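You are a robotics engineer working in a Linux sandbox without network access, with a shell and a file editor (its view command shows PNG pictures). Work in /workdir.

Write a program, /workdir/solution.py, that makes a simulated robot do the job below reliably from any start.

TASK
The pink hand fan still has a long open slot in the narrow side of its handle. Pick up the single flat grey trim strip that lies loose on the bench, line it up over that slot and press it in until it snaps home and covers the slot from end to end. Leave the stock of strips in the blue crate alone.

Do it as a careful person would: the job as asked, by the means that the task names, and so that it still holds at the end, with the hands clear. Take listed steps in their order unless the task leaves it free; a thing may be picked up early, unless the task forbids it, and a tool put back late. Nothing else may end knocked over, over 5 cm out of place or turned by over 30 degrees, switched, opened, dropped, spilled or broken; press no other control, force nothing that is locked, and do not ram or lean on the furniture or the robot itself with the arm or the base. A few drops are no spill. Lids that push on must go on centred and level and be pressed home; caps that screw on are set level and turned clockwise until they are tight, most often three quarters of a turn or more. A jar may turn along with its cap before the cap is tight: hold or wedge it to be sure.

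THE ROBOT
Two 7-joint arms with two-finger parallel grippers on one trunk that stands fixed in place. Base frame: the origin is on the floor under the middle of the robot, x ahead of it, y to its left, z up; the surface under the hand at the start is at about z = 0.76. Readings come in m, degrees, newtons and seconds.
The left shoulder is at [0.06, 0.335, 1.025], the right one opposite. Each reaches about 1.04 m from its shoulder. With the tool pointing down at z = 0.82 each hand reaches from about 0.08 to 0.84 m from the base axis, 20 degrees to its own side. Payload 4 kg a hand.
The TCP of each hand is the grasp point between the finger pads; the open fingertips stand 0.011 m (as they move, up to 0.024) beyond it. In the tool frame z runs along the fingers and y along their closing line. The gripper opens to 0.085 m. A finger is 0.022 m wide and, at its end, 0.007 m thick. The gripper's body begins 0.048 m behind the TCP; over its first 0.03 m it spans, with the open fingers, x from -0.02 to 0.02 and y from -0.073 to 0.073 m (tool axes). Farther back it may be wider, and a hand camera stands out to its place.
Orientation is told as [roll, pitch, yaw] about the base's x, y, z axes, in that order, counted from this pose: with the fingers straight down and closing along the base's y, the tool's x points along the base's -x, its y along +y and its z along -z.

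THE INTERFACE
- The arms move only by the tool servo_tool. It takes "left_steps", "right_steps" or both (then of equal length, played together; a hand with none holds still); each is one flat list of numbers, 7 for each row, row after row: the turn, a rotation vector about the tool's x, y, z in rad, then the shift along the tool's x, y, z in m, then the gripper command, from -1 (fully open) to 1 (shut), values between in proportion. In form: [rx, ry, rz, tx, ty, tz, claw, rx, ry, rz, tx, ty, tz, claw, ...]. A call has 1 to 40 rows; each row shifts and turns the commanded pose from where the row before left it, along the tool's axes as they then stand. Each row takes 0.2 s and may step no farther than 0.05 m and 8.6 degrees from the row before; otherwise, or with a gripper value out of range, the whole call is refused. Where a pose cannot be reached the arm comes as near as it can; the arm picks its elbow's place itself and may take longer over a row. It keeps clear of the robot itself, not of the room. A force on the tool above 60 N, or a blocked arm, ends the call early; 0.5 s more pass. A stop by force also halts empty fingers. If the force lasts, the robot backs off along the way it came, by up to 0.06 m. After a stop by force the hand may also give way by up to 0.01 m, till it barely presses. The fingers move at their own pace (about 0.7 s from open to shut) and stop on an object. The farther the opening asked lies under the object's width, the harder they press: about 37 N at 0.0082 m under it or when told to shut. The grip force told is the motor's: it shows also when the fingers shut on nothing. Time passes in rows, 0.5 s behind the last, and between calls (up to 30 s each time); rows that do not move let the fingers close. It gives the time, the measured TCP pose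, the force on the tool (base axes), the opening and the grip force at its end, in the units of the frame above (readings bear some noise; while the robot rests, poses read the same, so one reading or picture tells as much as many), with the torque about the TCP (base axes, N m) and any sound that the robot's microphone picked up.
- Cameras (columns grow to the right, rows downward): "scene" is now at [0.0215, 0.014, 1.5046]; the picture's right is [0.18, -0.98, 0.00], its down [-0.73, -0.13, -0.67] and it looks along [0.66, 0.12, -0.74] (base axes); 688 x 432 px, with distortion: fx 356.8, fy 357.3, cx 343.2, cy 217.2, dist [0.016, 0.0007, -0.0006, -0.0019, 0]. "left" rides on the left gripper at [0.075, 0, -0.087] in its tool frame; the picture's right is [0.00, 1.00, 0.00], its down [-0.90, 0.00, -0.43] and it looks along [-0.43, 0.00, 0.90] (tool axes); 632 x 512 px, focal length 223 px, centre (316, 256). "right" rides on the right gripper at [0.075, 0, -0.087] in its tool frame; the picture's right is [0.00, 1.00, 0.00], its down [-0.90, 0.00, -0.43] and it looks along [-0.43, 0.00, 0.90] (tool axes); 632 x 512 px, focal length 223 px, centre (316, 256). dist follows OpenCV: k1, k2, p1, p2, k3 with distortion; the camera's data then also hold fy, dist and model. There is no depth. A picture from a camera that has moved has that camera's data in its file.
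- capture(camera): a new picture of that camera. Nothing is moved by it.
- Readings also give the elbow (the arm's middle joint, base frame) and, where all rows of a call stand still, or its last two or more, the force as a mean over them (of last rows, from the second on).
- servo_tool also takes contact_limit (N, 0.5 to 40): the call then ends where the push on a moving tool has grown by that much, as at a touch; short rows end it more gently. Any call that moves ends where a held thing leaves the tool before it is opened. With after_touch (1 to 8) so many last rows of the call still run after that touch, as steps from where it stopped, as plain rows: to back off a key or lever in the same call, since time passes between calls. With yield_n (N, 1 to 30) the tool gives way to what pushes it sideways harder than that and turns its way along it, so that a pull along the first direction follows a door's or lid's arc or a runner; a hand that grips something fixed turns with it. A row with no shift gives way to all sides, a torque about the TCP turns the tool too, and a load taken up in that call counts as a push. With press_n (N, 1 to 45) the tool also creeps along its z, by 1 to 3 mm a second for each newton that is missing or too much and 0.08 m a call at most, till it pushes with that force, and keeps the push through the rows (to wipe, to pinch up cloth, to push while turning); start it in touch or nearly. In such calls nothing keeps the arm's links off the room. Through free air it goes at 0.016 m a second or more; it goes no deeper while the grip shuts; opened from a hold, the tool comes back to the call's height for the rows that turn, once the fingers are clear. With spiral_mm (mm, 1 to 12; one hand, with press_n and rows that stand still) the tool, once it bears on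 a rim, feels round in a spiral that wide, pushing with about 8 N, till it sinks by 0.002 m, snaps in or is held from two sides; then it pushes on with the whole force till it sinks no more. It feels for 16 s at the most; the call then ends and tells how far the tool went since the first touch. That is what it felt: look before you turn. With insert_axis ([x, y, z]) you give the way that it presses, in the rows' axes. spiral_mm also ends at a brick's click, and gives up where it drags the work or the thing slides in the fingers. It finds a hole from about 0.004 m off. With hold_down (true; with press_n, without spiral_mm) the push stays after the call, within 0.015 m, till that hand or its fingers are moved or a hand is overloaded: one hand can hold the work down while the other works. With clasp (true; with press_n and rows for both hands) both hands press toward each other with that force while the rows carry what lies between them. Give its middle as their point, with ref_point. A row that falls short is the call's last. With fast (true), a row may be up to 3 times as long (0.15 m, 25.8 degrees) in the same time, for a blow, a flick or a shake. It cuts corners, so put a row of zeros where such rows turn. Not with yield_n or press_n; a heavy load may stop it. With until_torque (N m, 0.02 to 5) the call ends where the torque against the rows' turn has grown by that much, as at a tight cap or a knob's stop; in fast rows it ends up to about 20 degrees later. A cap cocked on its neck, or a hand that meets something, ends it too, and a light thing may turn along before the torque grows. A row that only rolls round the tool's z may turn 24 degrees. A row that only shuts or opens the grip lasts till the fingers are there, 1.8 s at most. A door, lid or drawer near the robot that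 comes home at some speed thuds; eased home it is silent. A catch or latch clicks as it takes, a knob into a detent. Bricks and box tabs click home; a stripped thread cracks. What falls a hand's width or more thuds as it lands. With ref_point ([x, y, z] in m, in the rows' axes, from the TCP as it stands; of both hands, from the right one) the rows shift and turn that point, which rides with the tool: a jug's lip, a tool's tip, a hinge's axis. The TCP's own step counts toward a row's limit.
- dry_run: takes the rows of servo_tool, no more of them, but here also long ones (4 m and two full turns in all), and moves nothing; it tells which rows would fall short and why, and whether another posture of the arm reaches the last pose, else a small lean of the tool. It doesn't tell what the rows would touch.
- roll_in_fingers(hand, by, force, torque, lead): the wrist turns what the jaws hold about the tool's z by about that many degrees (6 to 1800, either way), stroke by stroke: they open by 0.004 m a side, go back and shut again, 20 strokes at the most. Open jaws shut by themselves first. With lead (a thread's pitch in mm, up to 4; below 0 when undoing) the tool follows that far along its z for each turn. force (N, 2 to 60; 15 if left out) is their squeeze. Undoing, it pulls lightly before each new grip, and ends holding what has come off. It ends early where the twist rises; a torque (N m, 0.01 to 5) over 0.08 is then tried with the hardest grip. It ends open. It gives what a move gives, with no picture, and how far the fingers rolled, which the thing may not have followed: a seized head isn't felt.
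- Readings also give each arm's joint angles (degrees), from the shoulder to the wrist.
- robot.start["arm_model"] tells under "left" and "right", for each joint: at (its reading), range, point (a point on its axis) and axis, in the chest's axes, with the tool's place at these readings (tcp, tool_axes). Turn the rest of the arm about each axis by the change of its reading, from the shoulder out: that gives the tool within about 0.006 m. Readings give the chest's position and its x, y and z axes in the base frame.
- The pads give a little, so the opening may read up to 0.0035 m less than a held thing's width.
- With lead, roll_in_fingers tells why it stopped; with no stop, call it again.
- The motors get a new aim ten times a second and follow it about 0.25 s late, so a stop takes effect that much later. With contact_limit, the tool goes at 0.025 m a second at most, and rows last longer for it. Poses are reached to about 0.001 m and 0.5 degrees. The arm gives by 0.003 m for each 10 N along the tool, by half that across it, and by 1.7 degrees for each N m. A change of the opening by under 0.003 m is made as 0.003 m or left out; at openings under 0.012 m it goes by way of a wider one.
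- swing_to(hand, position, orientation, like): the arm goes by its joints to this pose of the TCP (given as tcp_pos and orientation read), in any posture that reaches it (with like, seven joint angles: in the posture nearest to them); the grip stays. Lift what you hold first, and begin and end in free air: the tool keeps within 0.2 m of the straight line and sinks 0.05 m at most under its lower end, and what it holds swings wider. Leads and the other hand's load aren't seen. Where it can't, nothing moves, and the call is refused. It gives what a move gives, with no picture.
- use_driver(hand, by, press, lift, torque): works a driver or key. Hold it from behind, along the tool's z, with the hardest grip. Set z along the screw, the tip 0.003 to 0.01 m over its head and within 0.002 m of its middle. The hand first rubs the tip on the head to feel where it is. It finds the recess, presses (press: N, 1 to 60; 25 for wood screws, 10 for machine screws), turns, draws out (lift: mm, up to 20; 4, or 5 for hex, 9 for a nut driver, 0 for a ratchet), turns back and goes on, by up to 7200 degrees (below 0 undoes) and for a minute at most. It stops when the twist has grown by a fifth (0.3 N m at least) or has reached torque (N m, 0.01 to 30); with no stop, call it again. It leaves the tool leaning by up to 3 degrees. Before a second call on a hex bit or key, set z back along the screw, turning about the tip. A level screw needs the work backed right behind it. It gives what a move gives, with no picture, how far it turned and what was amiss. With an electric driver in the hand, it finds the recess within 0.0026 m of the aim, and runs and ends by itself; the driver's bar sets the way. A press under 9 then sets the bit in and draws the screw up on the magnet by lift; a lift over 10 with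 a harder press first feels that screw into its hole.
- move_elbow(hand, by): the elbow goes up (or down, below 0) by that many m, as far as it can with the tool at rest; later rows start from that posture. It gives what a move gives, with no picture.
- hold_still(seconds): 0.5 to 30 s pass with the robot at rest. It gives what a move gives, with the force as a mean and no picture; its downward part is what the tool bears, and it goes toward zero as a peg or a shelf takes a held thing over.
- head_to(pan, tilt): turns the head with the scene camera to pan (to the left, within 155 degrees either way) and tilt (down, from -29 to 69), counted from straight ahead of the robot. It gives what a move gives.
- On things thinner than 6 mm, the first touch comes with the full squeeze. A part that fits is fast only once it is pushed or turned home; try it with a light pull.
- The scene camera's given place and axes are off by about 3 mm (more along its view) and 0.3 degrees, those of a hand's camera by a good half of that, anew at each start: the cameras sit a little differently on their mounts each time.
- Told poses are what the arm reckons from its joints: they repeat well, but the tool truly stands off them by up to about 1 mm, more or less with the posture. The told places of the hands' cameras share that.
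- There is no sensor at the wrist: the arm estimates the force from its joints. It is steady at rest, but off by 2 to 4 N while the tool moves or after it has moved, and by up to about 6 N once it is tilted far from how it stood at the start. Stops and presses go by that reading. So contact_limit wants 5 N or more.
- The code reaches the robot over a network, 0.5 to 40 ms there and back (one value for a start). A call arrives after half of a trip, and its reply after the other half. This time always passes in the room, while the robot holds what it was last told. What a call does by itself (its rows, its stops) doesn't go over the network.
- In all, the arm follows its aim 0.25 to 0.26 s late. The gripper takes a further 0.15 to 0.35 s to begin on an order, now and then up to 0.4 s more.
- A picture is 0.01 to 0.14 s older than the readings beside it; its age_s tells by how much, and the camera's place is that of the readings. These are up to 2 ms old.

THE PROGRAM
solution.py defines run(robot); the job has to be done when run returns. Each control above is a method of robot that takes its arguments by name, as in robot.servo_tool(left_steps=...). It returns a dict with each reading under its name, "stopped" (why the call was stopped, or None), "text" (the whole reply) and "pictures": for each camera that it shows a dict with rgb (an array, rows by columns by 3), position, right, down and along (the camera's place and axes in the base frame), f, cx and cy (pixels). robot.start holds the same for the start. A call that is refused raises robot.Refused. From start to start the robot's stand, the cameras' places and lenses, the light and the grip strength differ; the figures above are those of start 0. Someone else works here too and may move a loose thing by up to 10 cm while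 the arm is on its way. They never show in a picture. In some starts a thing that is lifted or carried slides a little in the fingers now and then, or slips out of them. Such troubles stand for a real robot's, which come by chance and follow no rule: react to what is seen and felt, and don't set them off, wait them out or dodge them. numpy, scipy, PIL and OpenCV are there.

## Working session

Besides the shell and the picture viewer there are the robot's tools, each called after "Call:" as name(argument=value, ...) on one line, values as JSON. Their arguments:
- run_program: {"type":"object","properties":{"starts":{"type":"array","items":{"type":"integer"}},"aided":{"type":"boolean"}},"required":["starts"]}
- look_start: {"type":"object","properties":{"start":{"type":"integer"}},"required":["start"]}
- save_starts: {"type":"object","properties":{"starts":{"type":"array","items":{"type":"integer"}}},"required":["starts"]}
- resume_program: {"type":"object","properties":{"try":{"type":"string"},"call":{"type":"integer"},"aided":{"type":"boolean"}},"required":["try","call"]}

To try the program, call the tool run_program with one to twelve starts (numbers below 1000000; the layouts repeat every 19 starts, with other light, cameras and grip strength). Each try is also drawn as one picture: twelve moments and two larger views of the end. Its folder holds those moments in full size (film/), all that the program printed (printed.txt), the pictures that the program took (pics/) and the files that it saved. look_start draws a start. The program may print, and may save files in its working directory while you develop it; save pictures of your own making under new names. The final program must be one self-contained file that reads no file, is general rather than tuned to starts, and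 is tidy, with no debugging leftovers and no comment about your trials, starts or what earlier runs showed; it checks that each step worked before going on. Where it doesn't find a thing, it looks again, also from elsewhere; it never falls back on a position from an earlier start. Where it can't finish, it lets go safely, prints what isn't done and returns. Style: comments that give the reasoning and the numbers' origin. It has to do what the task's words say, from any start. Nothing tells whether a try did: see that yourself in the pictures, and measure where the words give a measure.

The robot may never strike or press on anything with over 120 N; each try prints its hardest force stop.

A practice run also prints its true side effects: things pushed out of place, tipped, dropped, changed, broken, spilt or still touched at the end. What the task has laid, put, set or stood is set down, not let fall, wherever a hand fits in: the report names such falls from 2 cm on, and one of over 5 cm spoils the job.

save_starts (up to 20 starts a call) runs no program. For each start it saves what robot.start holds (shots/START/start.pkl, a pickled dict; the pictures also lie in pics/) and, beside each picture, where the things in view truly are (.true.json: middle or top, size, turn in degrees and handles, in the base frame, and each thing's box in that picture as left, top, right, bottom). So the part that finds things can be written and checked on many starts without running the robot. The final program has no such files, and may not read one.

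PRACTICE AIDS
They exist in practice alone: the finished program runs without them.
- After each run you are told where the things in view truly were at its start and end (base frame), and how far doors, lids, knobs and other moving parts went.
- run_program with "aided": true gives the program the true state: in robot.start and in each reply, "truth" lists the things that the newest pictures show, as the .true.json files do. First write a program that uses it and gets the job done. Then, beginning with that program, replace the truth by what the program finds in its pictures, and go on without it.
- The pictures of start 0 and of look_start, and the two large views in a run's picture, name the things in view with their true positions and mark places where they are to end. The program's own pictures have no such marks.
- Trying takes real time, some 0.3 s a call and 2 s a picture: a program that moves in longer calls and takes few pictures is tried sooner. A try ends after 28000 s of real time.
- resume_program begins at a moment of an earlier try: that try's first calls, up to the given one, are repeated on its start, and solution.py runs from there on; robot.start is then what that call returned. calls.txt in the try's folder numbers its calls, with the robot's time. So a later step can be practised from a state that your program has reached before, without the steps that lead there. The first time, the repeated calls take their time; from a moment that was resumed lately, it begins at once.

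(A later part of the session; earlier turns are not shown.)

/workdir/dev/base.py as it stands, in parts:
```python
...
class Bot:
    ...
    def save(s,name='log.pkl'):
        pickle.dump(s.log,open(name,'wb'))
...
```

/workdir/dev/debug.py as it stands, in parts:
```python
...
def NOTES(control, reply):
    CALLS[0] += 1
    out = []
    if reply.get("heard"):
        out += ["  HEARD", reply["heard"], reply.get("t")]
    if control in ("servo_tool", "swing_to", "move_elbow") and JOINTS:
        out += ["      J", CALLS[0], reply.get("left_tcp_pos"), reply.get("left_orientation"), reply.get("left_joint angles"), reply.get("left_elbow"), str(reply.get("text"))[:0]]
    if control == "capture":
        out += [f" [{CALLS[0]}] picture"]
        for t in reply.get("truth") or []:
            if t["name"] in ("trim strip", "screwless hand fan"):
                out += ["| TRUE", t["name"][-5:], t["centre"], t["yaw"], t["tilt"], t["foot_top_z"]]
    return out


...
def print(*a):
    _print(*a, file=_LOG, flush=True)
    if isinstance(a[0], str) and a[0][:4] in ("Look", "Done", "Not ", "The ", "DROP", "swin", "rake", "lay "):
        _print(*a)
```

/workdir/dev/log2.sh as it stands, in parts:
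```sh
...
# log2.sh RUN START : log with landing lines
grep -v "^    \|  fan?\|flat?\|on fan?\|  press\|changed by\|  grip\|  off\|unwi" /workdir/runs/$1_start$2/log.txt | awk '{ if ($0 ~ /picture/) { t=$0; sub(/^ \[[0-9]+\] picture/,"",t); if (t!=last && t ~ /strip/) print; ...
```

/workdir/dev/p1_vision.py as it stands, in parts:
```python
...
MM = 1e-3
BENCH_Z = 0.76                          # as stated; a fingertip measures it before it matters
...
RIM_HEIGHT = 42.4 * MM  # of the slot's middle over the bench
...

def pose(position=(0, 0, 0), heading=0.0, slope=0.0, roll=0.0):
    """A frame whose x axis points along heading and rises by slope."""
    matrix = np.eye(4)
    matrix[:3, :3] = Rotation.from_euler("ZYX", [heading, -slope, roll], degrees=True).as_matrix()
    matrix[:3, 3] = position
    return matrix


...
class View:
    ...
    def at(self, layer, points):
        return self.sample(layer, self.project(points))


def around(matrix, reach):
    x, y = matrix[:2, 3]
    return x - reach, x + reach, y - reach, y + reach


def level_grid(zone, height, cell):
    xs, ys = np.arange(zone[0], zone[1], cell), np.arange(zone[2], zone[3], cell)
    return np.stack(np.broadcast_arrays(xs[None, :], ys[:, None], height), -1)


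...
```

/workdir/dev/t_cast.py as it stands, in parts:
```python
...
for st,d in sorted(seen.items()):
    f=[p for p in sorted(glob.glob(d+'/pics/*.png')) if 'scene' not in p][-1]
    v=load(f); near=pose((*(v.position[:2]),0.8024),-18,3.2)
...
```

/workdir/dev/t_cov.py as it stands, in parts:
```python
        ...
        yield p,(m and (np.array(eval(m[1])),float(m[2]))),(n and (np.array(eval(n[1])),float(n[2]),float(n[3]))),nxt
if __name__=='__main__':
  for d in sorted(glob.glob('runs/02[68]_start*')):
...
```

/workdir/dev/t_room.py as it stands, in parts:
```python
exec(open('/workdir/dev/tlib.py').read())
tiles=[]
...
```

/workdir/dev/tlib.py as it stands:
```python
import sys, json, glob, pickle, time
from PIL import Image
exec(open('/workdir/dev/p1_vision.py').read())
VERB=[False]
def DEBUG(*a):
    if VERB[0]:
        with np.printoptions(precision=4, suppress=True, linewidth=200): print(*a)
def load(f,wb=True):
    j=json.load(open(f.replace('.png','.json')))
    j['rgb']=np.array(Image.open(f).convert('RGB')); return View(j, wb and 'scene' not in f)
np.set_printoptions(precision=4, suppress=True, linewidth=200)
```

View /workdir/dev/steep.png

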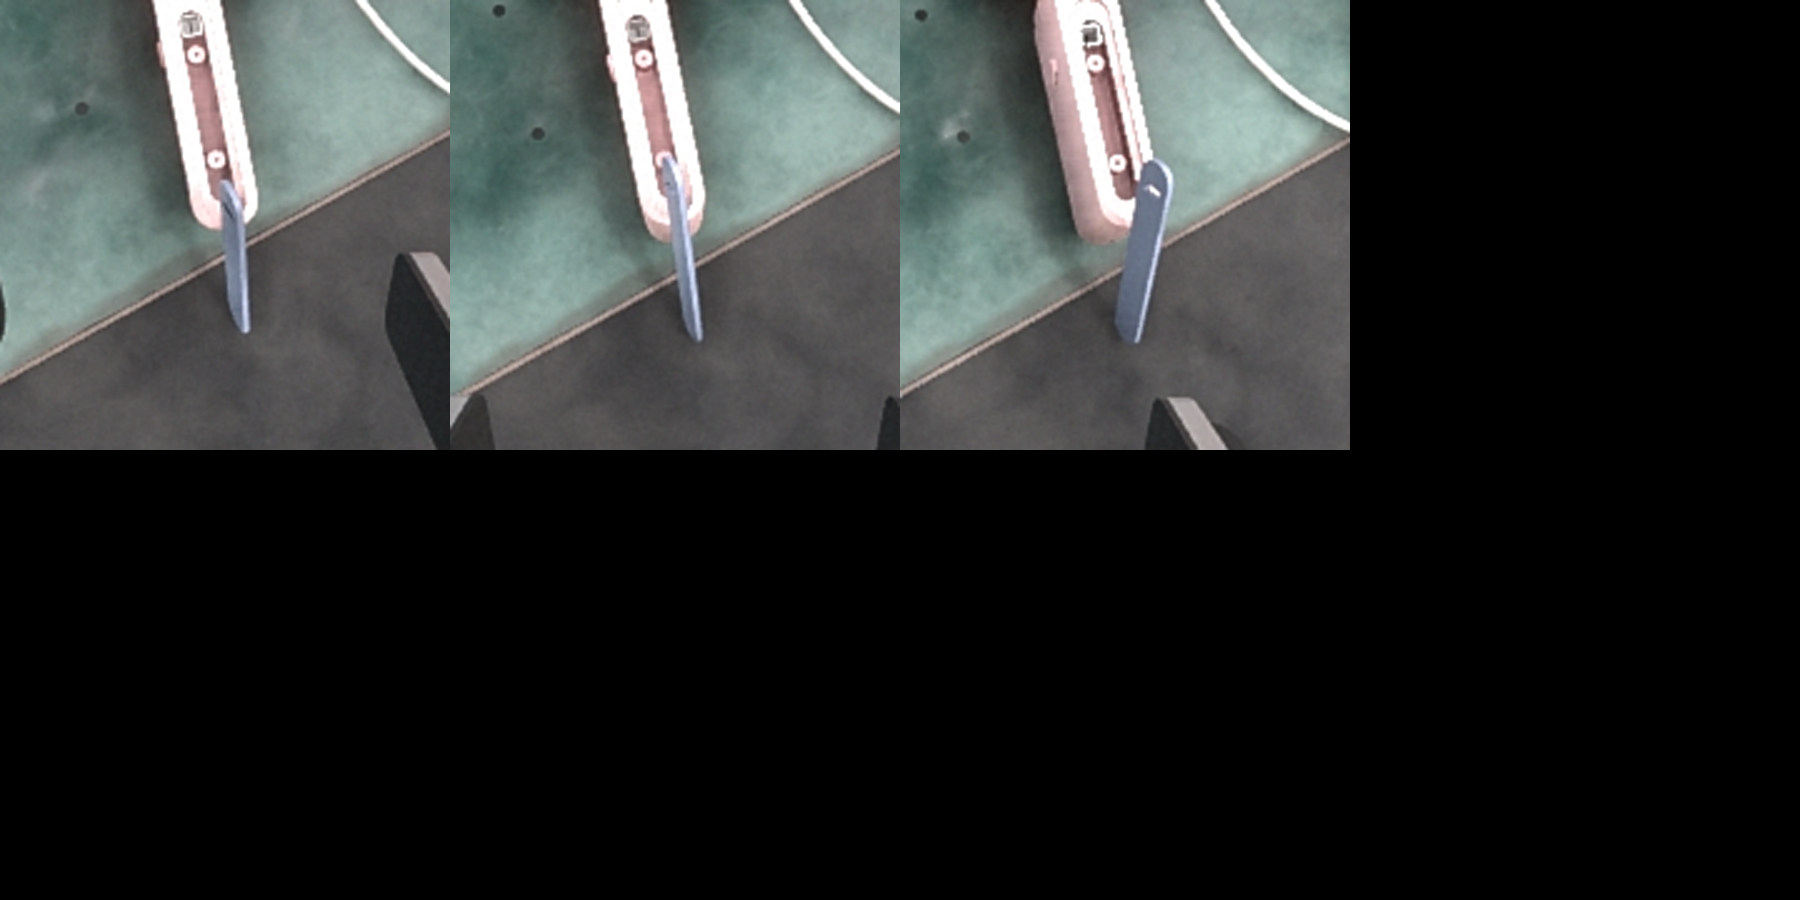

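```bash
cd /workdir && cat > dev/t_blob.py <<'EOF'
exec(open('/workdir/dev/tlib.py').read())
import re, ast, os
from multiprocessing import Pool
def cases():
    for d in sorted(glob.glob('/workdir/runs/0[2-4]*_start*')):
        if not os.path.exists(d+'/log.txt'): continue
        lines=[l for l in open(d+'/log.txt') if '] picture' in l]
        fs=[f for f in sorted(glob.glob(d+'/pics/*.png')) if not f.split('/')[-1].startswith('000')]
        if len(fs)!=len(lines): continue
        for f,l in zip(fs,lines):
            m=re.search(r'TRUE strip (\[.*?\]) (\S+) (\S+) (\[.*?\])',l)
            if m and 'scene' not in f:
                j=json.load(open(f.replace('.png','.json')))
                if j['position'][2]>0.975:
                    yield f,ast.literal_eval(m[1]),float(m[2]),float(m[3]),ast.literal_eval(m[4])
def blobs(view,near,thr):
    grid=level_grid(around(near,0.2),BENCH_Z+0.012,MM)
    n,labels=cv2.connectedComponents(np.uint8(cv2.GaussianBlur(view.at("bluish",grid),(0,0),1)>thr))
    out=[]
    for k in range(1,n):
        pts=grid[labels==k]
        if len(pts)<80: continue
        w,v=np.linalg.eigh(np.cov(pts[:,:2].T))
        width,length=np.sqrt(12*np.abs(w))*1e3
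        out.append((pts.mean(0),np.degrees(np.arctan2(v[1,1],v[0,1])),length,width,len(pts)))
    return out
def one(c):
    f,p,yaw,tilt,z=c
    v=load(f)
    return c,{thr:blobs(v,pose(p),thr) for thr in (6,9,12)}
if __name__=='__main__':
    cs=list(cases()); print(len(cs))
    res=Pool(8).map(one,cs)
    pickle.dump(res,open('/workdir/dev/blob.pkl','wb'))
EOF
nproc; time python3 dev/t_blob.py; cat > dev/t_blob2.py <<'EOF'
import pickle,numpy as np,sys
res=pickle.load(open('/workdir/dev/blob.pkl','rb'))
for thr in (6,9,12):
    odd=0; hit=0; fp=[]
    for (f,p,yaw,tilt,z),b in res:
        flat=z[1]<0.766; onfan=z[0]>0.79
        good=[x for x in b[thr] if 45<x[2]<115 and x[3]<20 and x[2]>3*x[3]]
        true=[x for x in good if np.linalg.norm(x[0][:2]-p[:2])<0.035]
        fp+=[(f[14:],x[0][:2].round(2).tolist(),round(x[2]),round(x[3]),x[4]) for x in good if np.linalg.norm(x[0][:2]-p[:2])>=0.035 and not onfan]
        if not flat and not onfan:
            odd+=1; hit+=bool(true)
            if thr==9: print(f[14:],p,yaw,tilt,z,[( ((x[0][:2]-p[:2])*1e3).round().tolist(),round((x[1]-yaw+90)%180-90),round(x[2]),round(x[3])) for x in b[thr] if np.linalg.norm(x[0][:2]-p[:2])<0.06])
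    print('thr',thr,'unsettled pictures',odd,'found',hit,'false',len(fp),fp[:12])
EOF
python3 dev/t_blob2.py | cut -c1-900
```

```text
2
1070
thr 6 unsettled pictures 95 found 73 false 164 [('023_start0/pics/032_left.png', [0.98, -0.13], 57, 3, 157), ('023_start0/pics/032_left.png', [0.92, -0.08], 68, 10, 693), ('023_start0/pics/035_left.png', [0.98, -0.13], 62, 3, 155), ('023_start0/pics/035_left.png', [0.92, -0.08], 69, 10, 684), ('023_start10/pics/033_left.png', [0.82, -0.08], 70, 11, 792), ('023_start10/pics/035_left.png', [0.83, -0.08], 71, 12, 808), ('023_start2/pics/032_left.png', [0.87, -0.08], 74, 9, 519), ('023_start2/pics/035_left.png', [0.87, -0.08], 74, 9, 537), ('023_start2/pics/046_left.png', [0.89, -0.08], 71, 11, 528), ('023_start2/pics/049_left.png', [0.89, -0.07], 65, 13, 551), ('023_start2/pics/049_left.png', [0.76, 0.04], 64, 16, 810), ('023_start8/pics/032_left.png', [0.87, -0.08], 67, 10, 655)]
024_start9/pics/087_left.png [0.71, 0.067, 0.767] -89.0 90.0 [0.76, 0.774] [([-0.0, -0.0], 0, 81, 6)]
024_start9/pics/090_left.png [0.71, 0.067, 0.767] -89.0 90.0 [0.76, 0.774] [([-0.0, 1.0], 0, 83, 5)]
024_start9/pics/092_left.png [0.71, 0.067, 0.767] -89.0 90.0 [0.76, 0.774] [([-0.0, 1.0], 0, 82, 7)]
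026_start0/pics/032_left.png [0.746, -0.058, 0.79] -18.0 43.0 [0.76, 0.82] [([3.0, -2.0], -3, 63, 17)]
026_start0/pics/035_left.png [0.746, -0.058, 0.79] -18.0 43.0 [0.76, 0.82] [([8.0, -2.0], -2, 79, 17)]
026_start0/pics/037_left.png [0.746, -0.058, 0.79] -18.0 43.0 [0.76, 0.82] [([5.0, -7.0], -17, 78, 16)]
026_start0/pics/040_left.png [0.746, -0.058, 0.79] -18.0 43.0 [0.76, 0.82] [([10.0, 2.0], 12, 85, 17)]
026_start2/pics/033_left.png [0.695, -0.056, 0.789] -17.0 41.0 [0.76, 0.818] [([3.0, -0.0], -2, 64, 17)]
026_start2/pics/036_left.png [0.695, -0.056, 0.789] -17.0 41.0 [0.76, 0.818] [([8.0, -2.0], -2, 81, 18)]
026_start2/pics/038_left.png [0.695, -0.056, 0.789] -17.0 41.0 [0.76, 0.818] [([6.0, -7.0], -17, 79, 17)]
026_start2/pics/044_left.png [0.695, -0.056, 0.789] -17.0 41.0 [0.76, 0.818] [([3.0, -1.0], -3, 66, 17)]
026_start2/pics/046_left.png [0.695, -0.056, 0.789] -17.0 41.0 [0.76, 0.818] [([7.0, -1.0], 0, 79, 18)]
026_start2/pics/049_left.png [0.695, -0.056, 0.789] -17.0 41.0 [0.76, 0.818] [([5.0, -6.0], -15, 75, 17)]
026_start2/pics/051_left.png [0.695, -0.056, 0.789] -17.0 41.0 [0.76, 0.818] [([12.0, 4.0], 14, 86, 18)]
026_start2/pics/108_left.png [0.699, -0.06, 0.792] -14.0 47.0 [0.76, 0.824] [([4.0, -1.0], -4, 61, 17)]
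026_start2/pics/110_left.png [0.699, -0.06, 0.792] -14.0 47.0 [0.76, 0.824] [([9.0, -3.0], -3, 74, 17)]
026_start2/pics/112_left.png [0.699, -0.06, 0.792] -14.0 47.0 [0.76, 0.824] [([5.0, -10.0], -22, 72, 17)]
026_start2/pics/115_left.png [0.699, -0.06, 0.792] -14.0 47.0 [0.76, 0.824] [([13.0, 4.0], 13, 83, 18)]
026_start5/pics/132_left.png [0.701, -0.053, 0.792] -23.0 47.0 [0.76, 0.824] [([4.0, -2.0], -2, 61, 17)]
026_start5/pics/134_left.png [0.701, -0.053, 0.792] -23.0 47.0 [0.76, 0.824] [([10.0, -4.0], -1, 79, 17)]
026_start5/pics/136_left.png [0.701, -0.053, 0.792] -23.0 47.0 [0.76, 0.824] [([5.0, -10.0], -18, 79, 16)]
026_start5/pics/139_left.png [0.701, -0.053, 0.792] -23.0 47.0 [0.76, 0.824] [([13.0, 1.0], 15, 86, 18)]
028_start5/pics/033_left.png [0.752, -0.098, 0.767] -16.0 90.0 [0.76, 0.774] [([1.0, -0.0], 0, 81, 4)]
028_start5/pics/036_left.png [0.752, -0.098, 0.767] -16.0 90.0 [0.76, 0.774] [([1.0, -1.0], 0, 79, 4)]
028_start5/pics/038_left.png [0.752, -0.098, 0.767] -16.0 90.0 [0.76, 0.774] []
028_start5/pics/041_left.png [0.752, -0.098, 0.767] -16.0 90.0 [0.76, 0.774] [([0.0, -1.0], 0, 81, 6)]
028_start5/pics/054_left.png [0.752, -0.098, 0.767] -16.0 90.0 [0.76, 0.774] [([3.0, -0.0], 0, 80, 5)]
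028_start5/pics/056_left.png [0.752, -0.098, 0.767] -16.0 90.0 [0.76, 0.774] [([2.0, -0.0], 0, 80, 4)]
028_start5/pics/058_left.png [0.752, -0.098, 0.767] -16.0 90.0 [0.76, 0.774] [([4.0, 4.0], 0, 77, 5)]
028_start5/pics/061_left.png [0.752, -0.098, 0.767] -16.0 90.0 [0.76, 0.774] [([0.0, -1.0], 0, 81, 7)]
037_start5/pics/167_left.png [0.59, 0.129, 0.767] -116.0 90.0 [0.76, 0.774] []
037_start5/pics/169_left.png [0.59, 0.129, 0.767] -116.0 90.0 [0.76, 0.774] [([1.0, 0.0], 0, 82, 7)]
037_start5/pics/171_left.png [0.59, 0.129, 0.767] -116.0 90.0 [0.76, 0.774] [([2.0, 3.0], 0, 82, 7)]
037_start5/pics/174_left.png [0.59, 0.129, 0.767] -116.0 90.0 [0.76, 0.774] [([-0.0, -1.0], 0, 84, 8)]
038_start10/pics/177_left.png [0.552, 0.131, 0.767] -117.0 90.0 [0.76, 0.774] [([2.0, 0.0], 0, 82, 8)]
038_start10/pics/179_left.png [0.552, 0.131, 0.767] -117.0 90.0 [0.76, 0.774] [([3.0, 1.0], 0, 83, 7)]
038_start10/pics/181_left.png [0.552, 0.131, 0.767] -117.0 90.0 [0.76, 0.774] [([1.0, -1.0], 0, 84, 8)]
039_start18/pics/231_left.png [0.698, 0.039, 0.767] -42.0 90.0 [0.76, 0.774] [([5.0, -2.0], -1, 73, 5)]
039_start18/pics/233_left.png [0.698, 0.039, 0.767] -42.0 90.0 [0.76, 0.774] [([-1.0, 3.0], 0, 81, 6)]
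039_start18/pics/235_left.png [0.698, 0.039, 0.767] -42.0 90.0 [0.76, 0.774] [([-1.0, 4.0], 0, 81, 7)]
039_start18/pics/237_left.png [0.698, 0.039, 0.767] -42.0 90.0 [0.76, 0.774] [([-3.0, 0.0], 0, 82, 9)]
041_start31/pics/035_left.png [0.746, -0.056, 0.796] -20.0 100.0 [0.758, 0.834] [([1.0, -1.0], -4, 56, 9)]
041_start31/pics/038_left.png [0.746, -0.056, 0.796] -20.0 100.0 [0.758, 0.834] [([8.0, -4.0], -1, 74, 8)]
041_start31/pics/040_left.png [0.746, -0.056, 0.796] -20.0 100.0 [0.758, 0.834] [([5.0, -13.0], -22, 75, 14)]
041_start31/pics/043_left.png [0.746, -0.056, 0.796] -20.0 100.0 [0.758, 0.834] [([9.0, 5.0], 15, 79, 5)]
041_start31/pics/046_left.png [0.746, -0.056, 0.796] -20.0 100.0 [0.758, 0.834] [([1.0, -1.0], -3, 56, 8)]
041_start31/pics/048_left.png [0.746, -0.056, 0.796] -20.0 100.0 [0.758, 0.834] [([7.0, -21.0], -27, 28, 16)]
041_start31/pics/051_left.png [0.746, -0.056, 0.796] -20.0 100.0 [0.758, 0.834] [([4.0, 7.0], 19, 63, 7)]
041_start31/pics/061_left.png [0.746, -0.056, 0.796] -20.0 100.0 [0.758, 0.834] []
041_start31/pics/084_left.png [0.746, -0.056, 0.796] -20.0 100.0 [0.758, 0.834] []
041_start31/pics/093_right.png [0.746, -0.056, 0.796] -20.0 100.0 [0.758, 0.834] [([-2.0, 3.0], 10, 48, 4)]
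041_start31/pics/110_right.png [0.746, -0.056, 0.796] -20.0 100.0 [0.758, 0.834] [([-3.0, 3.0], 11, 43, 4)]
041_start31/pics/112_right.png [0.746, -0.056, 0.796] -20.0 100.0 [0.758, 0.834] [([-26.0, 7.0], 6, 31, 6)]
041_start31/pics/117_right.png [0.746, -0.056, 0.796] -20.0 100.0 [0.758, 0.834] [([10.0, -0.0], 10, 109, 5)]
041_start31/pics/120_right.png [0.746, -0.056, 0.796] -20.0 100.0 [0.758, 0.834] [([-2.0, 3.0], 10, 49, 4)]
041_start31/pics/122_right.png [0.746, -0.056, 0.796] -20.0 100.0 [0.758, 0.834] [([6.0, -7.0], -9, 66, 9)]
041_start31/pics/124_right.png [0.746, -0.056, 0.796] -20.0 100.0 [0.758, 0.834] [([1.0, 13.0], 38, 46, 11)]
041_start31/pics/131_right.png [0.746, -0.056, 0.796] -20.0 100.0 [0.758, 0.834] []
041_start31/pics/135_right.png [0.746, -0.056, 0.796] -20.0 100.0 [0.758, 0.834] [([-5.0, 2.0], 7, 74, 6)]
041_start31/pics/142_right.png [0.746, -0.056, 0.796] -20.0 100.0 [0.758, 0.834] []
041_start31/pics/146_right.png [0.746, -0.056, 0.796] -20.0 100.0 [0.758, 0.834] [([-5.0, 2.0], 7, 72, 5)]
041_start31/pics/153_right.png [0.746, -0.056, 0.796] -20.0 100.0 [0.758, 0.834] []
041_start31/pics/157_right.png [0.746, -0.056, 0.796] -20.0 100.0 [0.758, 0.834] [([-4.0, 2.0], 8, 79, 6)]
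041_start32/pics/035_left.png [0.64, -0.058, 0.787] -12.0 38.0 [0.76, 0.815] [([4.0, -3.0], -4, 66, 17)]
041_start32/pics/038_left.png [0.64, -0.058, 0.787] -12.0 38.0 [0.76, 0.815] [([11.0, -3.0], -2, 84, 17)]
041_start32/pics/040_left.png [0.64, -0.058, 0.787] -12.0 38.0 [0.76, 0.815] [([7.0, -10.0], -16, 80, 17)]
041_start32/pics/050_left.png [0.64, -0.058, 0.787] -12.0 38.0 [0.76, 0.815] [([4.0, -2.0], -3, 66, 17)]
041_start32/pics/053_left.png [0.64, -0.058, 0.787] -12.0 38.0 [0.76, 0.815] [([10.0, -2.0], -1, 82, 17)]
041_start32/pics/064_left.png [0.64, -0.058, 0.787] -12.0 38.0 [0.76, 0.815] [([4.0, -2.0], -3, 65, 17)]
041_start32/pics/066_left.png [0.64, -0.058, 0.787] -12.0 38.0 [0.76, 0.815] [([10.0, -4.0], -3, 80, 17)]
041_start32/pics/076_left.png [0.64, -0.058, 0.787] -12.0 38.0 [0.76, 0.815] [([4.0, -2.0], -3, 65, 17)]
041_start32/pics/079_left.png [0.64, -0.058, 0.787] -12.0 38.0 [0.76, 0.815] [([10.0, -3.0], -3, 80, 17)]
041_start32/pics/089_left.png [0.64, -0.058, 0.787] -12.0 38.0 [0.76, 0.815] [([5.0, -1.0], -2, 66, 17)]
041_start32/pics/092_left.png [0.64, -0.058, 0.787] -12.0 38.0 [0.76, 0.815] [([10.0, -3.0], -3, 81, 17)]
041_start32/pics/156_left.png [0.638, -0.057, 0.786] -6.0 36.0 [0.76, 0.813] [([5.0, -0.0], -2, 68, 17)]
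041_start32/pics/158_left.png [0.638, -0.057, 0.786] -6.0 36.0 [0.76, 0.813] [([11.0, -3.0], -3, 85, 17)]
041_start32/pics/161_left.png [0.638, -0.057, 0.786] -6.0 36.0 [0.76, 0.813] [([7.0, -8.0], -15, 79, 17)]
041_start32/pics/273_left.png [0.642, -0.058, 0.788] -13.0 40.0 [0.76, 0.816] [([5.0, -2.0], -3, 66, 17)]
041_start32/pics/275_left.png [0.642, -0.058, 0.788] -13.0 40.0 [0.76, 0.816] [([8.0, -3.0], -3, 73, 17)]
041_start32/pics/277_left.png [0.642, -0.058, 0.788] -13.0 40.0 [0.76, 0.816] [([11.0, -12.0], -19, 52, 17)]
041_start32/pics/280_left.png [0.642, -0.058, 0.788] -13.0 40.0 [0.76, 0.816] [([12.0, 3.0], 11, 81, 17)]
041_start32/pics/286_left.png [0.642, -0.058, 0.788] -13.0 40.0 [0.76, 0.816] [([5.0, -3.0], -4, 66, 17)]
041_start32/pics/288_left.png [0.642, -0.058, 0.788] -13.0 40.0 [0.76, 0.816] [([11.0, -5.0], -5, 80, 17)]
041_start36/pics/060_left.png [0.717, -0.105, 0.784] -111.0 33.0 [0.76, 0.809] [([44.0, 14.0], -69, 147, 64)]
041_start36/pics/063_left.png [0.717, -0.105, 0.784] -111.0 33.0 [0.76, 0.809] [([4.0, 10.0], 7, 80, 26), ([57.0, 15.0], -87, 47, 3)]
041_start36/pics/065_left.png [0.717, -0.105, 0.784] -111.0 33.0 [0.76, 0.809] [([44.0, 7.0], -74, 148, 57)]
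041_start36/pics/068_left.png [0.717, -0.105, 0.784] -111.0 33.0 [0.76, 0.809] [([6.0, 6.0], -5, 80, 18), ([18.0, 54.0], -81, 41, 6)]
041_start36/pics/076_right.png [0.717, -0.105, 0.784] -111.0 33.0 [0.76, 0.809] [([4.0, 4.0], -2, 72, 17)]
041_start36/pics/078_right.png [0.717, -0.105, 0.784] -111.0 33.0 [0.76, 0.809] [([46.0, 17.0], -59, 156, 67)]
041_start36/pics/080_right.png [0.717, -0.105, 0.784] -111.0 33.0 [0.76, 0.809] [([49.0, 14.0], -66, 152, 64)]
041_start36/pics/083_right.png [0.717, -0.105, 0.784] -111.0 33.0 [0.76, 0.809] [([5.0, 10.0], 2, 90, 17)]
041_start36/pics/176_right.png [0.697, -0.053, 0.79] -25.0 43.0 [0.76, 0.82] [([56.0, -15.0], 7, 190, 26)]
041_start36/pics/178_right.png [0.697, -0.053, 0.79] -25.0 43.0 [0.76, 0.82] []
041_start36/pics/180_right.png [0.697, -0.053, 0.79] -25.0 43.0 [0.76, 0.82] []
041_start36/pics/182_right.png [0.697, -0.053, 0.79] -25.0 43.0 [0.76, 0.82] [([39.0, -1.0], 12, 175, 24)]
thr 9 unsettled pictures 95 found 76 false 79 [('023_start0/pics/032_left.png', [0.92, -0.08], 64, 9, 576), ('023_start0/pics/035_left.png', [0.92, -0.09], 63, 9, 538), ('023_start10/pics/033_left.png', [0.83, -0.08], 66, 10, 681), ('023_start10/pics/035_left.png', [0.82, -0.17], 55, 6, 234), ('023_start10/pics/035_left.png', [0.83, -0.08], 68, 11, 714), ('023_start8/pics/032_left.png', [0.88, -0.08], 57, 8, 431), ('023_start8/pics/035_left.png', [0.88, -0.09], 56, 8, 413), ('023_start8/pics/046_left.png', [0.87, -0.09], 57, 9, 497), ('026_start0/pics/032_left.png', [0.92, -0.08], 57, 9, 496), ('026_start0/pics/035_left.png', [0.92, -0.08], 54, 8, 460), ('026_start0/pics/037_left.png', [0.92, -0.09], 51, 9, 473), ('026_start0/pics/040_left.png', [0.92, -0.07], 52, 9, 456)]
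thr 12 unsettled pictures 95 found 76 false 35 [('023_start0/pics/032_left.png', [0.93, -0.08], 54, 7, 393), ('023_start10/pics/033_left.png', [0.83, -0.08], 62, 9, 568), ('023_start10/pics/035_left.png', [0.83, -0.08], 64, 9, 602), ('026_start0/pics/032_left.png', [0.92, -0.08], 47, 7, 331), ('026_start0/pics/040_left.png', [0.92, -0.07], 49, 8, 368), ('026_start0/pics/052_left.png', [0.93, -0.08], 53, 7, 375), ('026_start0/pics/055_left.png', [0.93, -0.09], 53, 8, 398), ('026_start0/pics/103_left.png', [0.93, -0.08], 45, 7, 309), ('026_start0/pics/105_left.png', [0.93, -0.09], 56, 8, 427), ('026_start5/pics/139_left.png', [0.88, -0.08], 46, 8, 348), ('028_start5/pics/041_left.png', [0.89, -0.07], 53, 8, 337), ('028_start5/pics/061_left.png', [0.9, -0.06], 49, 10, 340)]
real	0m35.446s
user	0m49.912s
sys	0m16.243s
```

```bash
cd /workdir && python3 - <<'EOF'
exec(open('/workdir/dev/tlib.py').read())
tiles=[]
for f,c in [('041_start36/pics/060_left.png',(0.76,-0.08)),('041_start36/pics/176_right.png',(0.76,-0.08)),('023_start10/pics/033_left.png',(0.73,-0.08)),('041_start36/pics/182_right.png',(0.76,-0.08))]:
    v=load('/workdir/runs/'+f)
    rgb=v.picture['rgb'].astype(float); rows,columns=rgb.shape[:2]
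    print(f,rgb[-rows // 8:, columns * 4 // 9:columns * 5 // 9].mean((0, 1)))
    b=np.clip(v.layers['bluish']*6+60,0,255).astype(np.uint8)
    tiles.append(np.vstack([v.picture['rgb'][:400,100:540],np.repeat(b[:400,100:540,None],3,2)]))
Image.fromarray(np.hstack(tiles)).save('/workdir/dev/steep.png')
EOF
```

```text
041_start36/pics/060_left.png [50.8173 48.34   44.539 ]
041_start36/pics/176_right.png [53.5968 53.3352 50.2665]
023_start10/pics/033_left.png [48.518  49.4998 50.0911]
041_start36/pics/182_right.png [55.4206 54.4879 51.0308]
```

View /workdir/dev/steep.png

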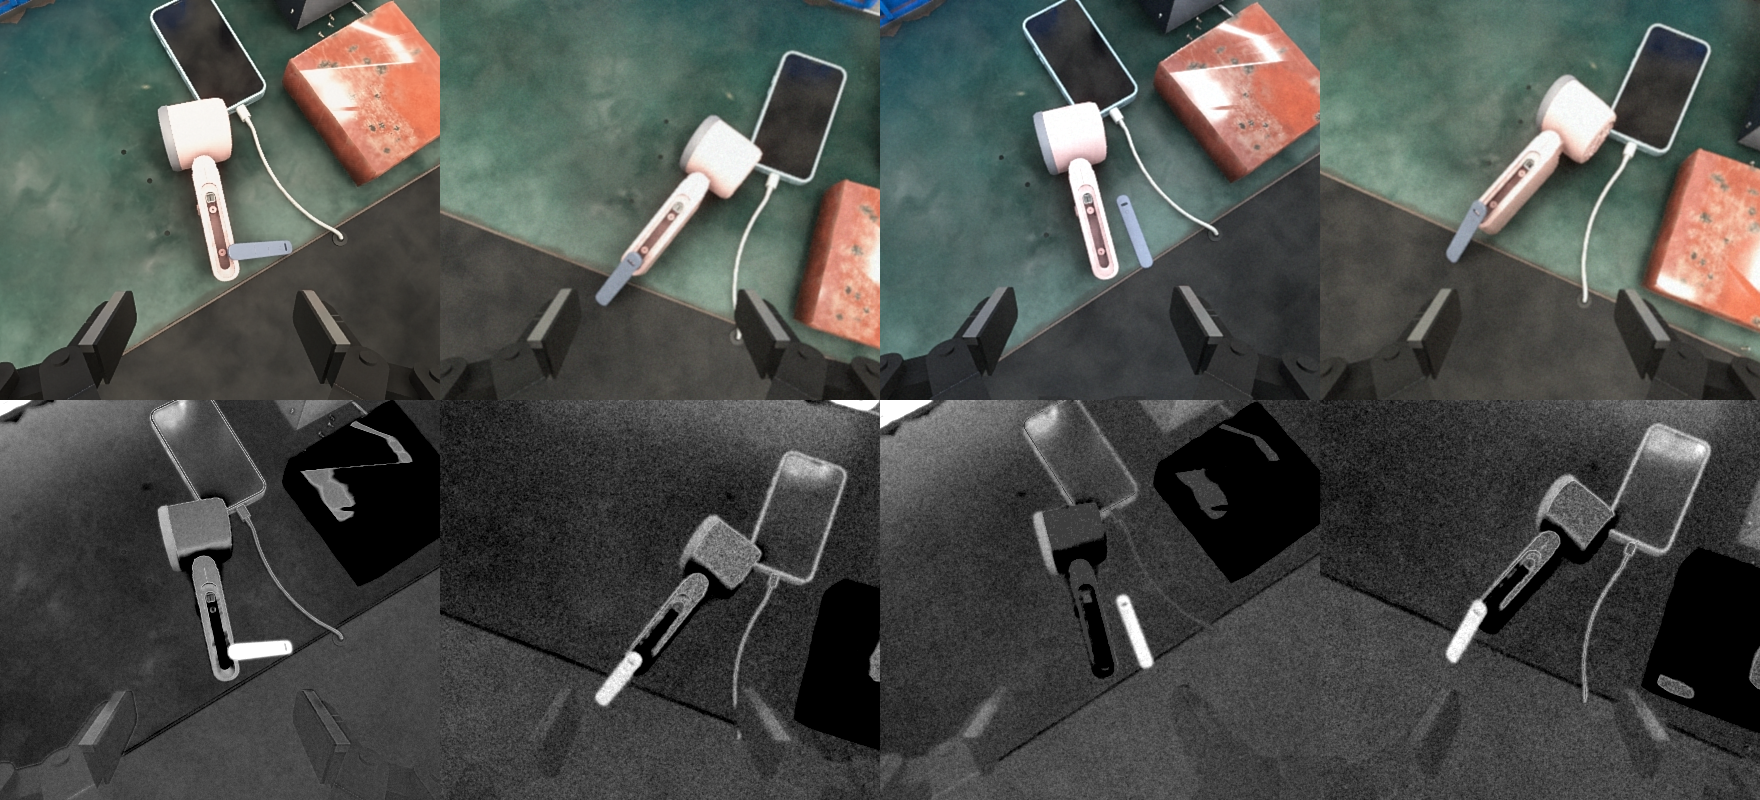

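```bash
cd /workdir && sed -i 's/for thr in (6,9,12)/for thr in (14,17,20)/' dev/t_blob.py dev/t_blob2.py && sed -i 's/if thr==9:/if thr==17:/' dev/t_blob2.py && python3 dev/t_blob.py && python3 dev/t_blob2.py | grep -v "026_start\|041_start32" | cut -c1-1000
```

```text
1070
thr 14 unsettled pictures 95 found 75 false 13 [('023_start10/pics/033_left.png', [0.83, -0.08], 58, 8, 475), ('023_start10/pics/035_left.png', [0.83, -0.08], 61, 9, 535), ('039_start20/pics/126_right.png', [0.82, -0.18], 58, 8, 189), ('041_start36/pics/063_left.png', [0.88, -0.08], 60, 10, 572), ('041_start36/pics/068_left.png', [0.89, -0.07], 65, 11, 616), ('041_start36/pics/076_right.png', [0.88, -0.08], 48, 11, 499), ('041_start36/pics/083_right.png', [0.75, -0.27], 63, 9, 524), ('041_start36/pics/096_right.png', [0.87, -0.18], 61, 12, 239), ('041_start36/pics/194_right.png', [0.87, -0.18], 63, 13, 247), ('041_start36/pics/196_right.png', [0.8, -0.28], 111, 10, 978), ('041_start36/pics/196_right.png', [0.76, -0.16], 45, 3, 104), ('041_start36/pics/222_right.png', [0.7, -0.17], 54, 4, 175)]
024_start9/pics/087_left.png [0.71, 0.067, 0.767] -89.0 90.0 [0.76, 0.774] [([-0.0, -0.0], 0, 79, 4)]
024_start9/pics/090_left.png [0.71, 0.067, 0.767] -89.0 90.0 [0.76, 0.774] [([-0.0, -1.0], 0, 81, 3)]
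024_start9/pics/092_left.png [0.71, 0.067, 0.767] -89.0 90.0 [0.76, 0.774] [([0.0, 0.0], 0, 80, 4)]
028_start5/pics/033_left.png [0.752, -0.098, 0.767] -16.0 90.0 [0.76, 0.774] []
028_start5/pics/036_left.png [0.752, -0.098, 0.767] -16.0 90.0 [0.76, 0.774] []
028_start5/pics/038_left.png [0.752, -0.098, 0.767] -16.0 90.0 [0.76, 0.774] []
028_start5/pics/041_left.png [0.752, -0.098, 0.767] -16.0 90.0 [0.76, 0.774] [([1.0, -1.0], 0, 78, 3)]
028_start5/pics/054_left.png [0.752, -0.098, 0.767] -16.0 90.0 [0.76, 0.774] [([7.0, -2.0], 0, 72, 2)]
028_start5/pics/056_left.png [0.752, -0.098, 0.767] -16.0 90.0 [0.76, 0.774] []
028_start5/pics/058_left.png [0.752, -0.098, 0.767] -16.0 90.0 [0.76, 0.774] []
028_start5/pics/061_left.png [0.752, -0.098, 0.767] -16.0 90.0 [0.76, 0.774] [([2.0, -1.0], 0, 78, 4)]
037_start5/pics/167_left.png [0.59, 0.129, 0.767] -116.0 90.0 [0.76, 0.774] []
037_start5/pics/169_left.png [0.59, 0.129, 0.767] -116.0 90.0 [0.76, 0.774] [([1.0, 0.0], 0, 79, 4)]
037_start5/pics/171_left.png [0.59, 0.129, 0.767] -116.0 90.0 [0.76, 0.774] [([2.0, 3.0], 0, 79, 4)]
037_start5/pics/174_left.png [0.59, 0.129, 0.767] -116.0 90.0 [0.76, 0.774] [([0.0, -1.0], 0, 80, 5)]
038_start10/pics/177_left.png [0.552, 0.131, 0.767] -117.0 90.0 [0.76, 0.774] [([2.0, 0.0], 0, 80, 5)]
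038_start10/pics/179_left.png [0.552, 0.131, 0.767] -117.0 90.0 [0.76, 0.774] [([3.0, 1.0], 0, 79, 5)]
038_start10/pics/181_left.png [0.552, 0.131, 0.767] -117.0 90.0 [0.76, 0.774] [([1.0, -1.0], 0, 81, 5)]
039_start18/pics/231_left.png [0.698, 0.039, 0.767] -42.0 90.0 [0.76, 0.774] []
039_start18/pics/233_left.png [0.698, 0.039, 0.767] -42.0 90.0 [0.76, 0.774] [([-0.0, 2.0], 0, 79, 3)]
039_start18/pics/235_left.png [0.698, 0.039, 0.767] -42.0 90.0 [0.76, 0.774] [([9.0, -6.0], -1, 55, 3), ([-20.0, 21.0], 0, 21, 4)]
039_start18/pics/237_left.png [0.698, 0.039, 0.767] -42.0 90.0 [0.76, 0.774] [([10.0, -11.0], 2, 50, 4)]
041_start31/pics/035_left.png [0.746, -0.056, 0.796] -20.0 100.0 [0.758, 0.834] [([1.0, -2.0], -5, 53, 6)]
041_start31/pics/038_left.png [0.746, -0.056, 0.796] -20.0 100.0 [0.758, 0.834] [([8.0, -4.0], -1, 69, 6)]
041_start31/pics/040_left.png [0.746, -0.056, 0.796] -20.0 100.0 [0.758, 0.834] [([6.0, -13.0], -21, 70, 11)]
041_start31/pics/043_left.png [0.746, -0.056, 0.796] -20.0 100.0 [0.758, 0.834] [([8.0, 5.0], 15, 68, 4)]
041_start31/pics/046_left.png [0.746, -0.056, 0.796] -20.0 100.0 [0.758, 0.834] [([1.0, -1.0], -3, 54, 6)]
041_start31/pics/048_left.png [0.746, -0.056, 0.796] -20.0 100.0 [0.758, 0.834] [([7.0, -22.0], -21, 25, 12)]
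041_start31/pics/051_left.png [0.746, -0.056, 0.796] -20.0 100.0 [0.758, 0.834] [([1.0, 7.0], 20, 53, 5)]
041_start31/pics/061_left.png [0.746, -0.056, 0.796] -20.0 100.0 [0.758, 0.834] []
041_start31/pics/084_left.png [0.746, -0.056, 0.796] -20.0 100.0 [0.758, 0.834] []
041_start31/pics/093_right.png [0.746, -0.056, 0.796] -20.0 100.0 [0.758, 0.834] []
041_start31/pics/110_right.png [0.746, -0.056, 0.796] -20.0 100.0 [0.758, 0.834] []
041_start31/pics/112_right.png [0.746, -0.056, 0.796] -20.0 100.0 [0.758, 0.834] [([-24.0, 6.0], 6, 27, 5)]
041_start31/pics/117_right.png [0.746, -0.056, 0.796] -20.0 100.0 [0.758, 0.834] [([12.0, -0.0], 10, 106, 3)]
041_start31/pics/120_right.png [0.746, -0.056, 0.796] -20.0 100.0 [0.758, 0.834] []
041_start31/pics/122_right.png [0.746, -0.056, 0.796] -20.0 100.0 [0.758, 0.834] [([7.0, -8.0], -9, 62, 6)]
041_start31/pics/124_right.png [0.746, -0.056, 0.796] -20.0 100.0 [0.758, 0.834] [([5.0, 15.0], 34, 46, 7)]
041_start31/pics/131_right.png [0.746, -0.056, 0.796] -20.0 100.0 [0.758, 0.834] []
041_start31/pics/135_right.png [0.746, -0.056, 0.796] -20.0 100.0 [0.758, 0.834] [([-2.0, 1.0], 7, 70, 4)]
041_start31/pics/142_right.png [0.746, -0.056, 0.796] -20.0 100.0 [0.758, 0.834] []
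041_start31/pics/146_right.png [0.746, -0.056, 0.796] -20.0 100.0 [0.758, 0.834] [([-3.0, 1.0], 7, 69, 3)]
041_start31/pics/153_right.png [0.746, -0.056, 0.796] -20.0 100.0 [0.758, 0.834] []
041_start31/pics/157_right.png [0.746, -0.056, 0.796] -20.0 100.0 [0.758, 0.834] [([-2.0, 2.0], 8, 76, 4)]
041_start36/pics/060_left.png [0.717, -0.105, 0.784] -111.0 33.0 [0.76, 0.809] [([3.0, 2.0], -4, 63, 16)]
041_start36/pics/063_left.png [0.717, -0.105, 0.784] -111.0 33.0 [0.76, 0.809] [([4.0, 2.0], -5, 63, 16)]
041_start36/pics/065_left.png [0.717, -0.105, 0.784] -111.0 33.0 [0.76, 0.809] [([1.0, -3.0], -3, 48, 16)]
041_start36/pics/068_left.png [0.717, -0.105, 0.784] -111.0 33.0 [0.76, 0.809] [([6.0, 6.0], -5, 79, 16)]
041_start36/pics/076_right.png [0.717, -0.105, 0.784] -111.0 33.0 [0.76, 0.809] [([4.0, 4.0], -2, 71, 16)]
041_start36/pics/078_right.png [0.717, -0.105, 0.784] -111.0 33.0 [0.76, 0.809] [([6.0, 5.0], -5, 77, 16)]
041_start36/pics/080_right.png [0.717, -0.105, 0.784] -111.0 33.0 [0.76, 0.809] [([12.0, 3.0], -29, 77, 31), ([20.0, 48.0], -82, 26, 4)]
041_start36/pics/083_right.png [0.717, -0.105, 0.784] -111.0 33.0 [0.76, 0.809] [([5.0, 10.0], 2, 88, 15)]
041_start36/pics/176_right.png [0.697, -0.053, 0.79] -25.0 43.0 [0.76, 0.82] [([5.0, 2.0], 8, 61, 16)]
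041_start36/pics/178_right.png [0.697, -0.053, 0.79] -25.0 43.0 [0.76, 0.82] [([22.0, -3.0], 12, 118, 17)]
041_start36/pics/180_right.png [0.697, -0.053, 0.79] -25.0 43.0 [0.76, 0.82] []
041_start36/pics/182_right.png [0.697, -0.053, 0.79] -25.0 43.0 [0.76, 0.82] [([8.0, 7.0], 22, 66, 16)]
thr 17 unsettled pictures 95 found 75 false 8 [('023_start10/pics/035_left.png', [0.84, -0.08], 47, 7, 340), ('041_start36/pics/060_left.png', [0.89, -0.09], 48, 9, 445), ('041_start36/pics/063_left.png', [0.89, -0.09], 49, 9, 426), ('041_start36/pics/068_left.png', [0.89, -0.07], 58, 10, 502), ('041_start36/pics/076_right.png', [0.87, -0.18], 58, 7, 125), ('041_start36/pics/182_right.png', [0.87, -0.18], 63, 9, 186), ('041_start36/pics/196_right.png', [0.83, -0.28], 52, 9, 401), ('041_start36/pics/222_right.png', [0.7, -0.17], 54, 3, 104)]
thr 20 unsettled pictures 95 found 70 false 1 [('041_start36/pics/068_left.png', [0.89, -0.07], 47, 8, 364)]
```

```bash
cd /workdir && cat > dev/t_blob3.py <<'EOF'
exec(open('/workdir/dev/t_blob.py').read().split("def blobs")[0])
def blobs(view,near,thr=18):
    grid=level_grid(around(near,0.2),BENCH_Z+RIM_HEIGHT/2,MM)
    bluish=cv2.GaussianBlur(view.at("bluish",grid),(0,0),1)
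    n,labels=cv2.connectedComponents(np.uint8(bluish>thr))
    out=[]
    for k in range(1,n):
        pts=grid[labels==k]
        if len(pts)<80: continue
        w,v=np.linalg.eigh(np.cov(pts[:,:2].T))
        width,length=np.sqrt(12*np.abs(w))*1e3
        if 40<length<100 and width<20:
            out.append((pts.mean(0),np.degrees(np.arctan2(v[1,1],v[0,1])),length,width,len(pts),bluish[labels==k].mean()))
    return out
def one(c):
    f,p,yaw,tilt,z=c
    return c,blobs(load(f),pose(p))
if __name__=='__main__':
    res=Pool(2).map(one,list(cases()))
    T=[];
    for (f,p,yaw,tilt,z),b in res:
        for x in b:
            true=np.linalg.norm(x[0][:2]-p[:2])<0.04
            if not true: print('FALSE',f[14:],p,x[0],np.round(x[1:],1))
            elif z[1]>0.78 and z[0]<0.79: T.append((round(float(x[5])),f[14:25]))
    print(sorted(T))
EOF
python3 dev/t_blob3.py | cut -c1-2000
```

```text
FALSE 041_start36/pics/034_left.png [0.744, -0.073, 0.802] [ 0.8803 -0.0845  0.7812] [162.6  42.6   7.9 339.   20.2]
FALSE 041_start36/pics/037_left.png [0.744, -0.073, 0.802] [ 0.8811 -0.0855  0.7812] [160.4  46.    7.6 305.   19.8]
FALSE 041_start36/pics/060_left.png [0.717, -0.105, 0.784] [ 0.8804 -0.0861  0.7812] [160.6  41.8   8.2 346.   19.5]
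FALSE 041_start36/pics/063_left.png [0.717, -0.105, 0.784] [ 0.8814 -0.0854  0.7812] [162.   41.2   7.7 315.   19.6]
FALSE 041_start36/pics/068_left.png [0.717, -0.105, 0.784] [ 0.8809 -0.0737  0.7812] [166.7  51.9   8.8 419.   21.5]
FALSE 041_start36/pics/080_right.png [0.717, -0.105, 0.784] [ 0.771  -0.2549  0.7812] [-178.4   52.5   17.9  854.    19.9]
FALSE 041_start36/pics/178_right.png [0.697, -0.053, 0.79] [ 0.8582 -0.1721  0.7812] [ 93.   58.6   9.5 204.   19.8]
FALSE 041_start36/pics/182_right.png [0.697, -0.053, 0.79] [ 0.8605 -0.1764  0.7812] [ 91.8  53.2   4.9 117.   18.9]
FALSE 041_start36/pics/196_right.png [0.687, -0.081, 0.761] [ 0.7648 -0.0844  0.7812] [162.1  55.9   3.5 189.   19.6]
[(20, '041_start31'), (20, '041_start31'), (21, '041_start31'), (21, '041_start32'), (22, '026_start5/'), (22, '041_start31'), (22, '041_start31'), (22, '041_start32'), (23, '026_start5/'), (23, '041_start31'), (23, '041_start31'), (23, '041_start31'), (23, '041_start32'), (23, '041_start32'), (23, '041_start32'), (23, '041_start32'), (23, '041_start32'), (24, '026_start0/'), (24, '026_start2/'), (24, '041_start31'), (24, '041_start31'), (24, '041_start31'), (24, '041_start32'), (24, '041_start32'), (24, '041_start32'), (25, '026_start2/'), (25, '026_start2/'), (25, '026_start2/'), (25, '041_start31'), (25, '041_start32'), (25, '041_start32'), (25, '041_start32'), (26, '026_start2/'), (26, '026_start2/'), (26, '026_start5/'), (26, '041_start32'), (26, '041_start32'), (26, '041_start32'), (26, '041_start32'), (27, '026_start2/'), (27, '026_start2/'), (27, '041_start32'), (27, '041_start32'), (27, '041_start36'), (27, '041_start36'), (28, '026_start0/'), (28, '026_start2/'), (28, '041_start32'), (28, '041_start36'), (29, '026_start0/'), (29, '026_start2/'), (29, '026_start2/'),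 (29, '041_start36'), (30, '041_start36'), (31, '026_start5/'), (31, '041_start36'), (31, '041_start36'), (31, '041_start36'), (34, '041_start36'), (35, '026_start0/'), (35, '041_start36'), (37, '041_start36')]
```

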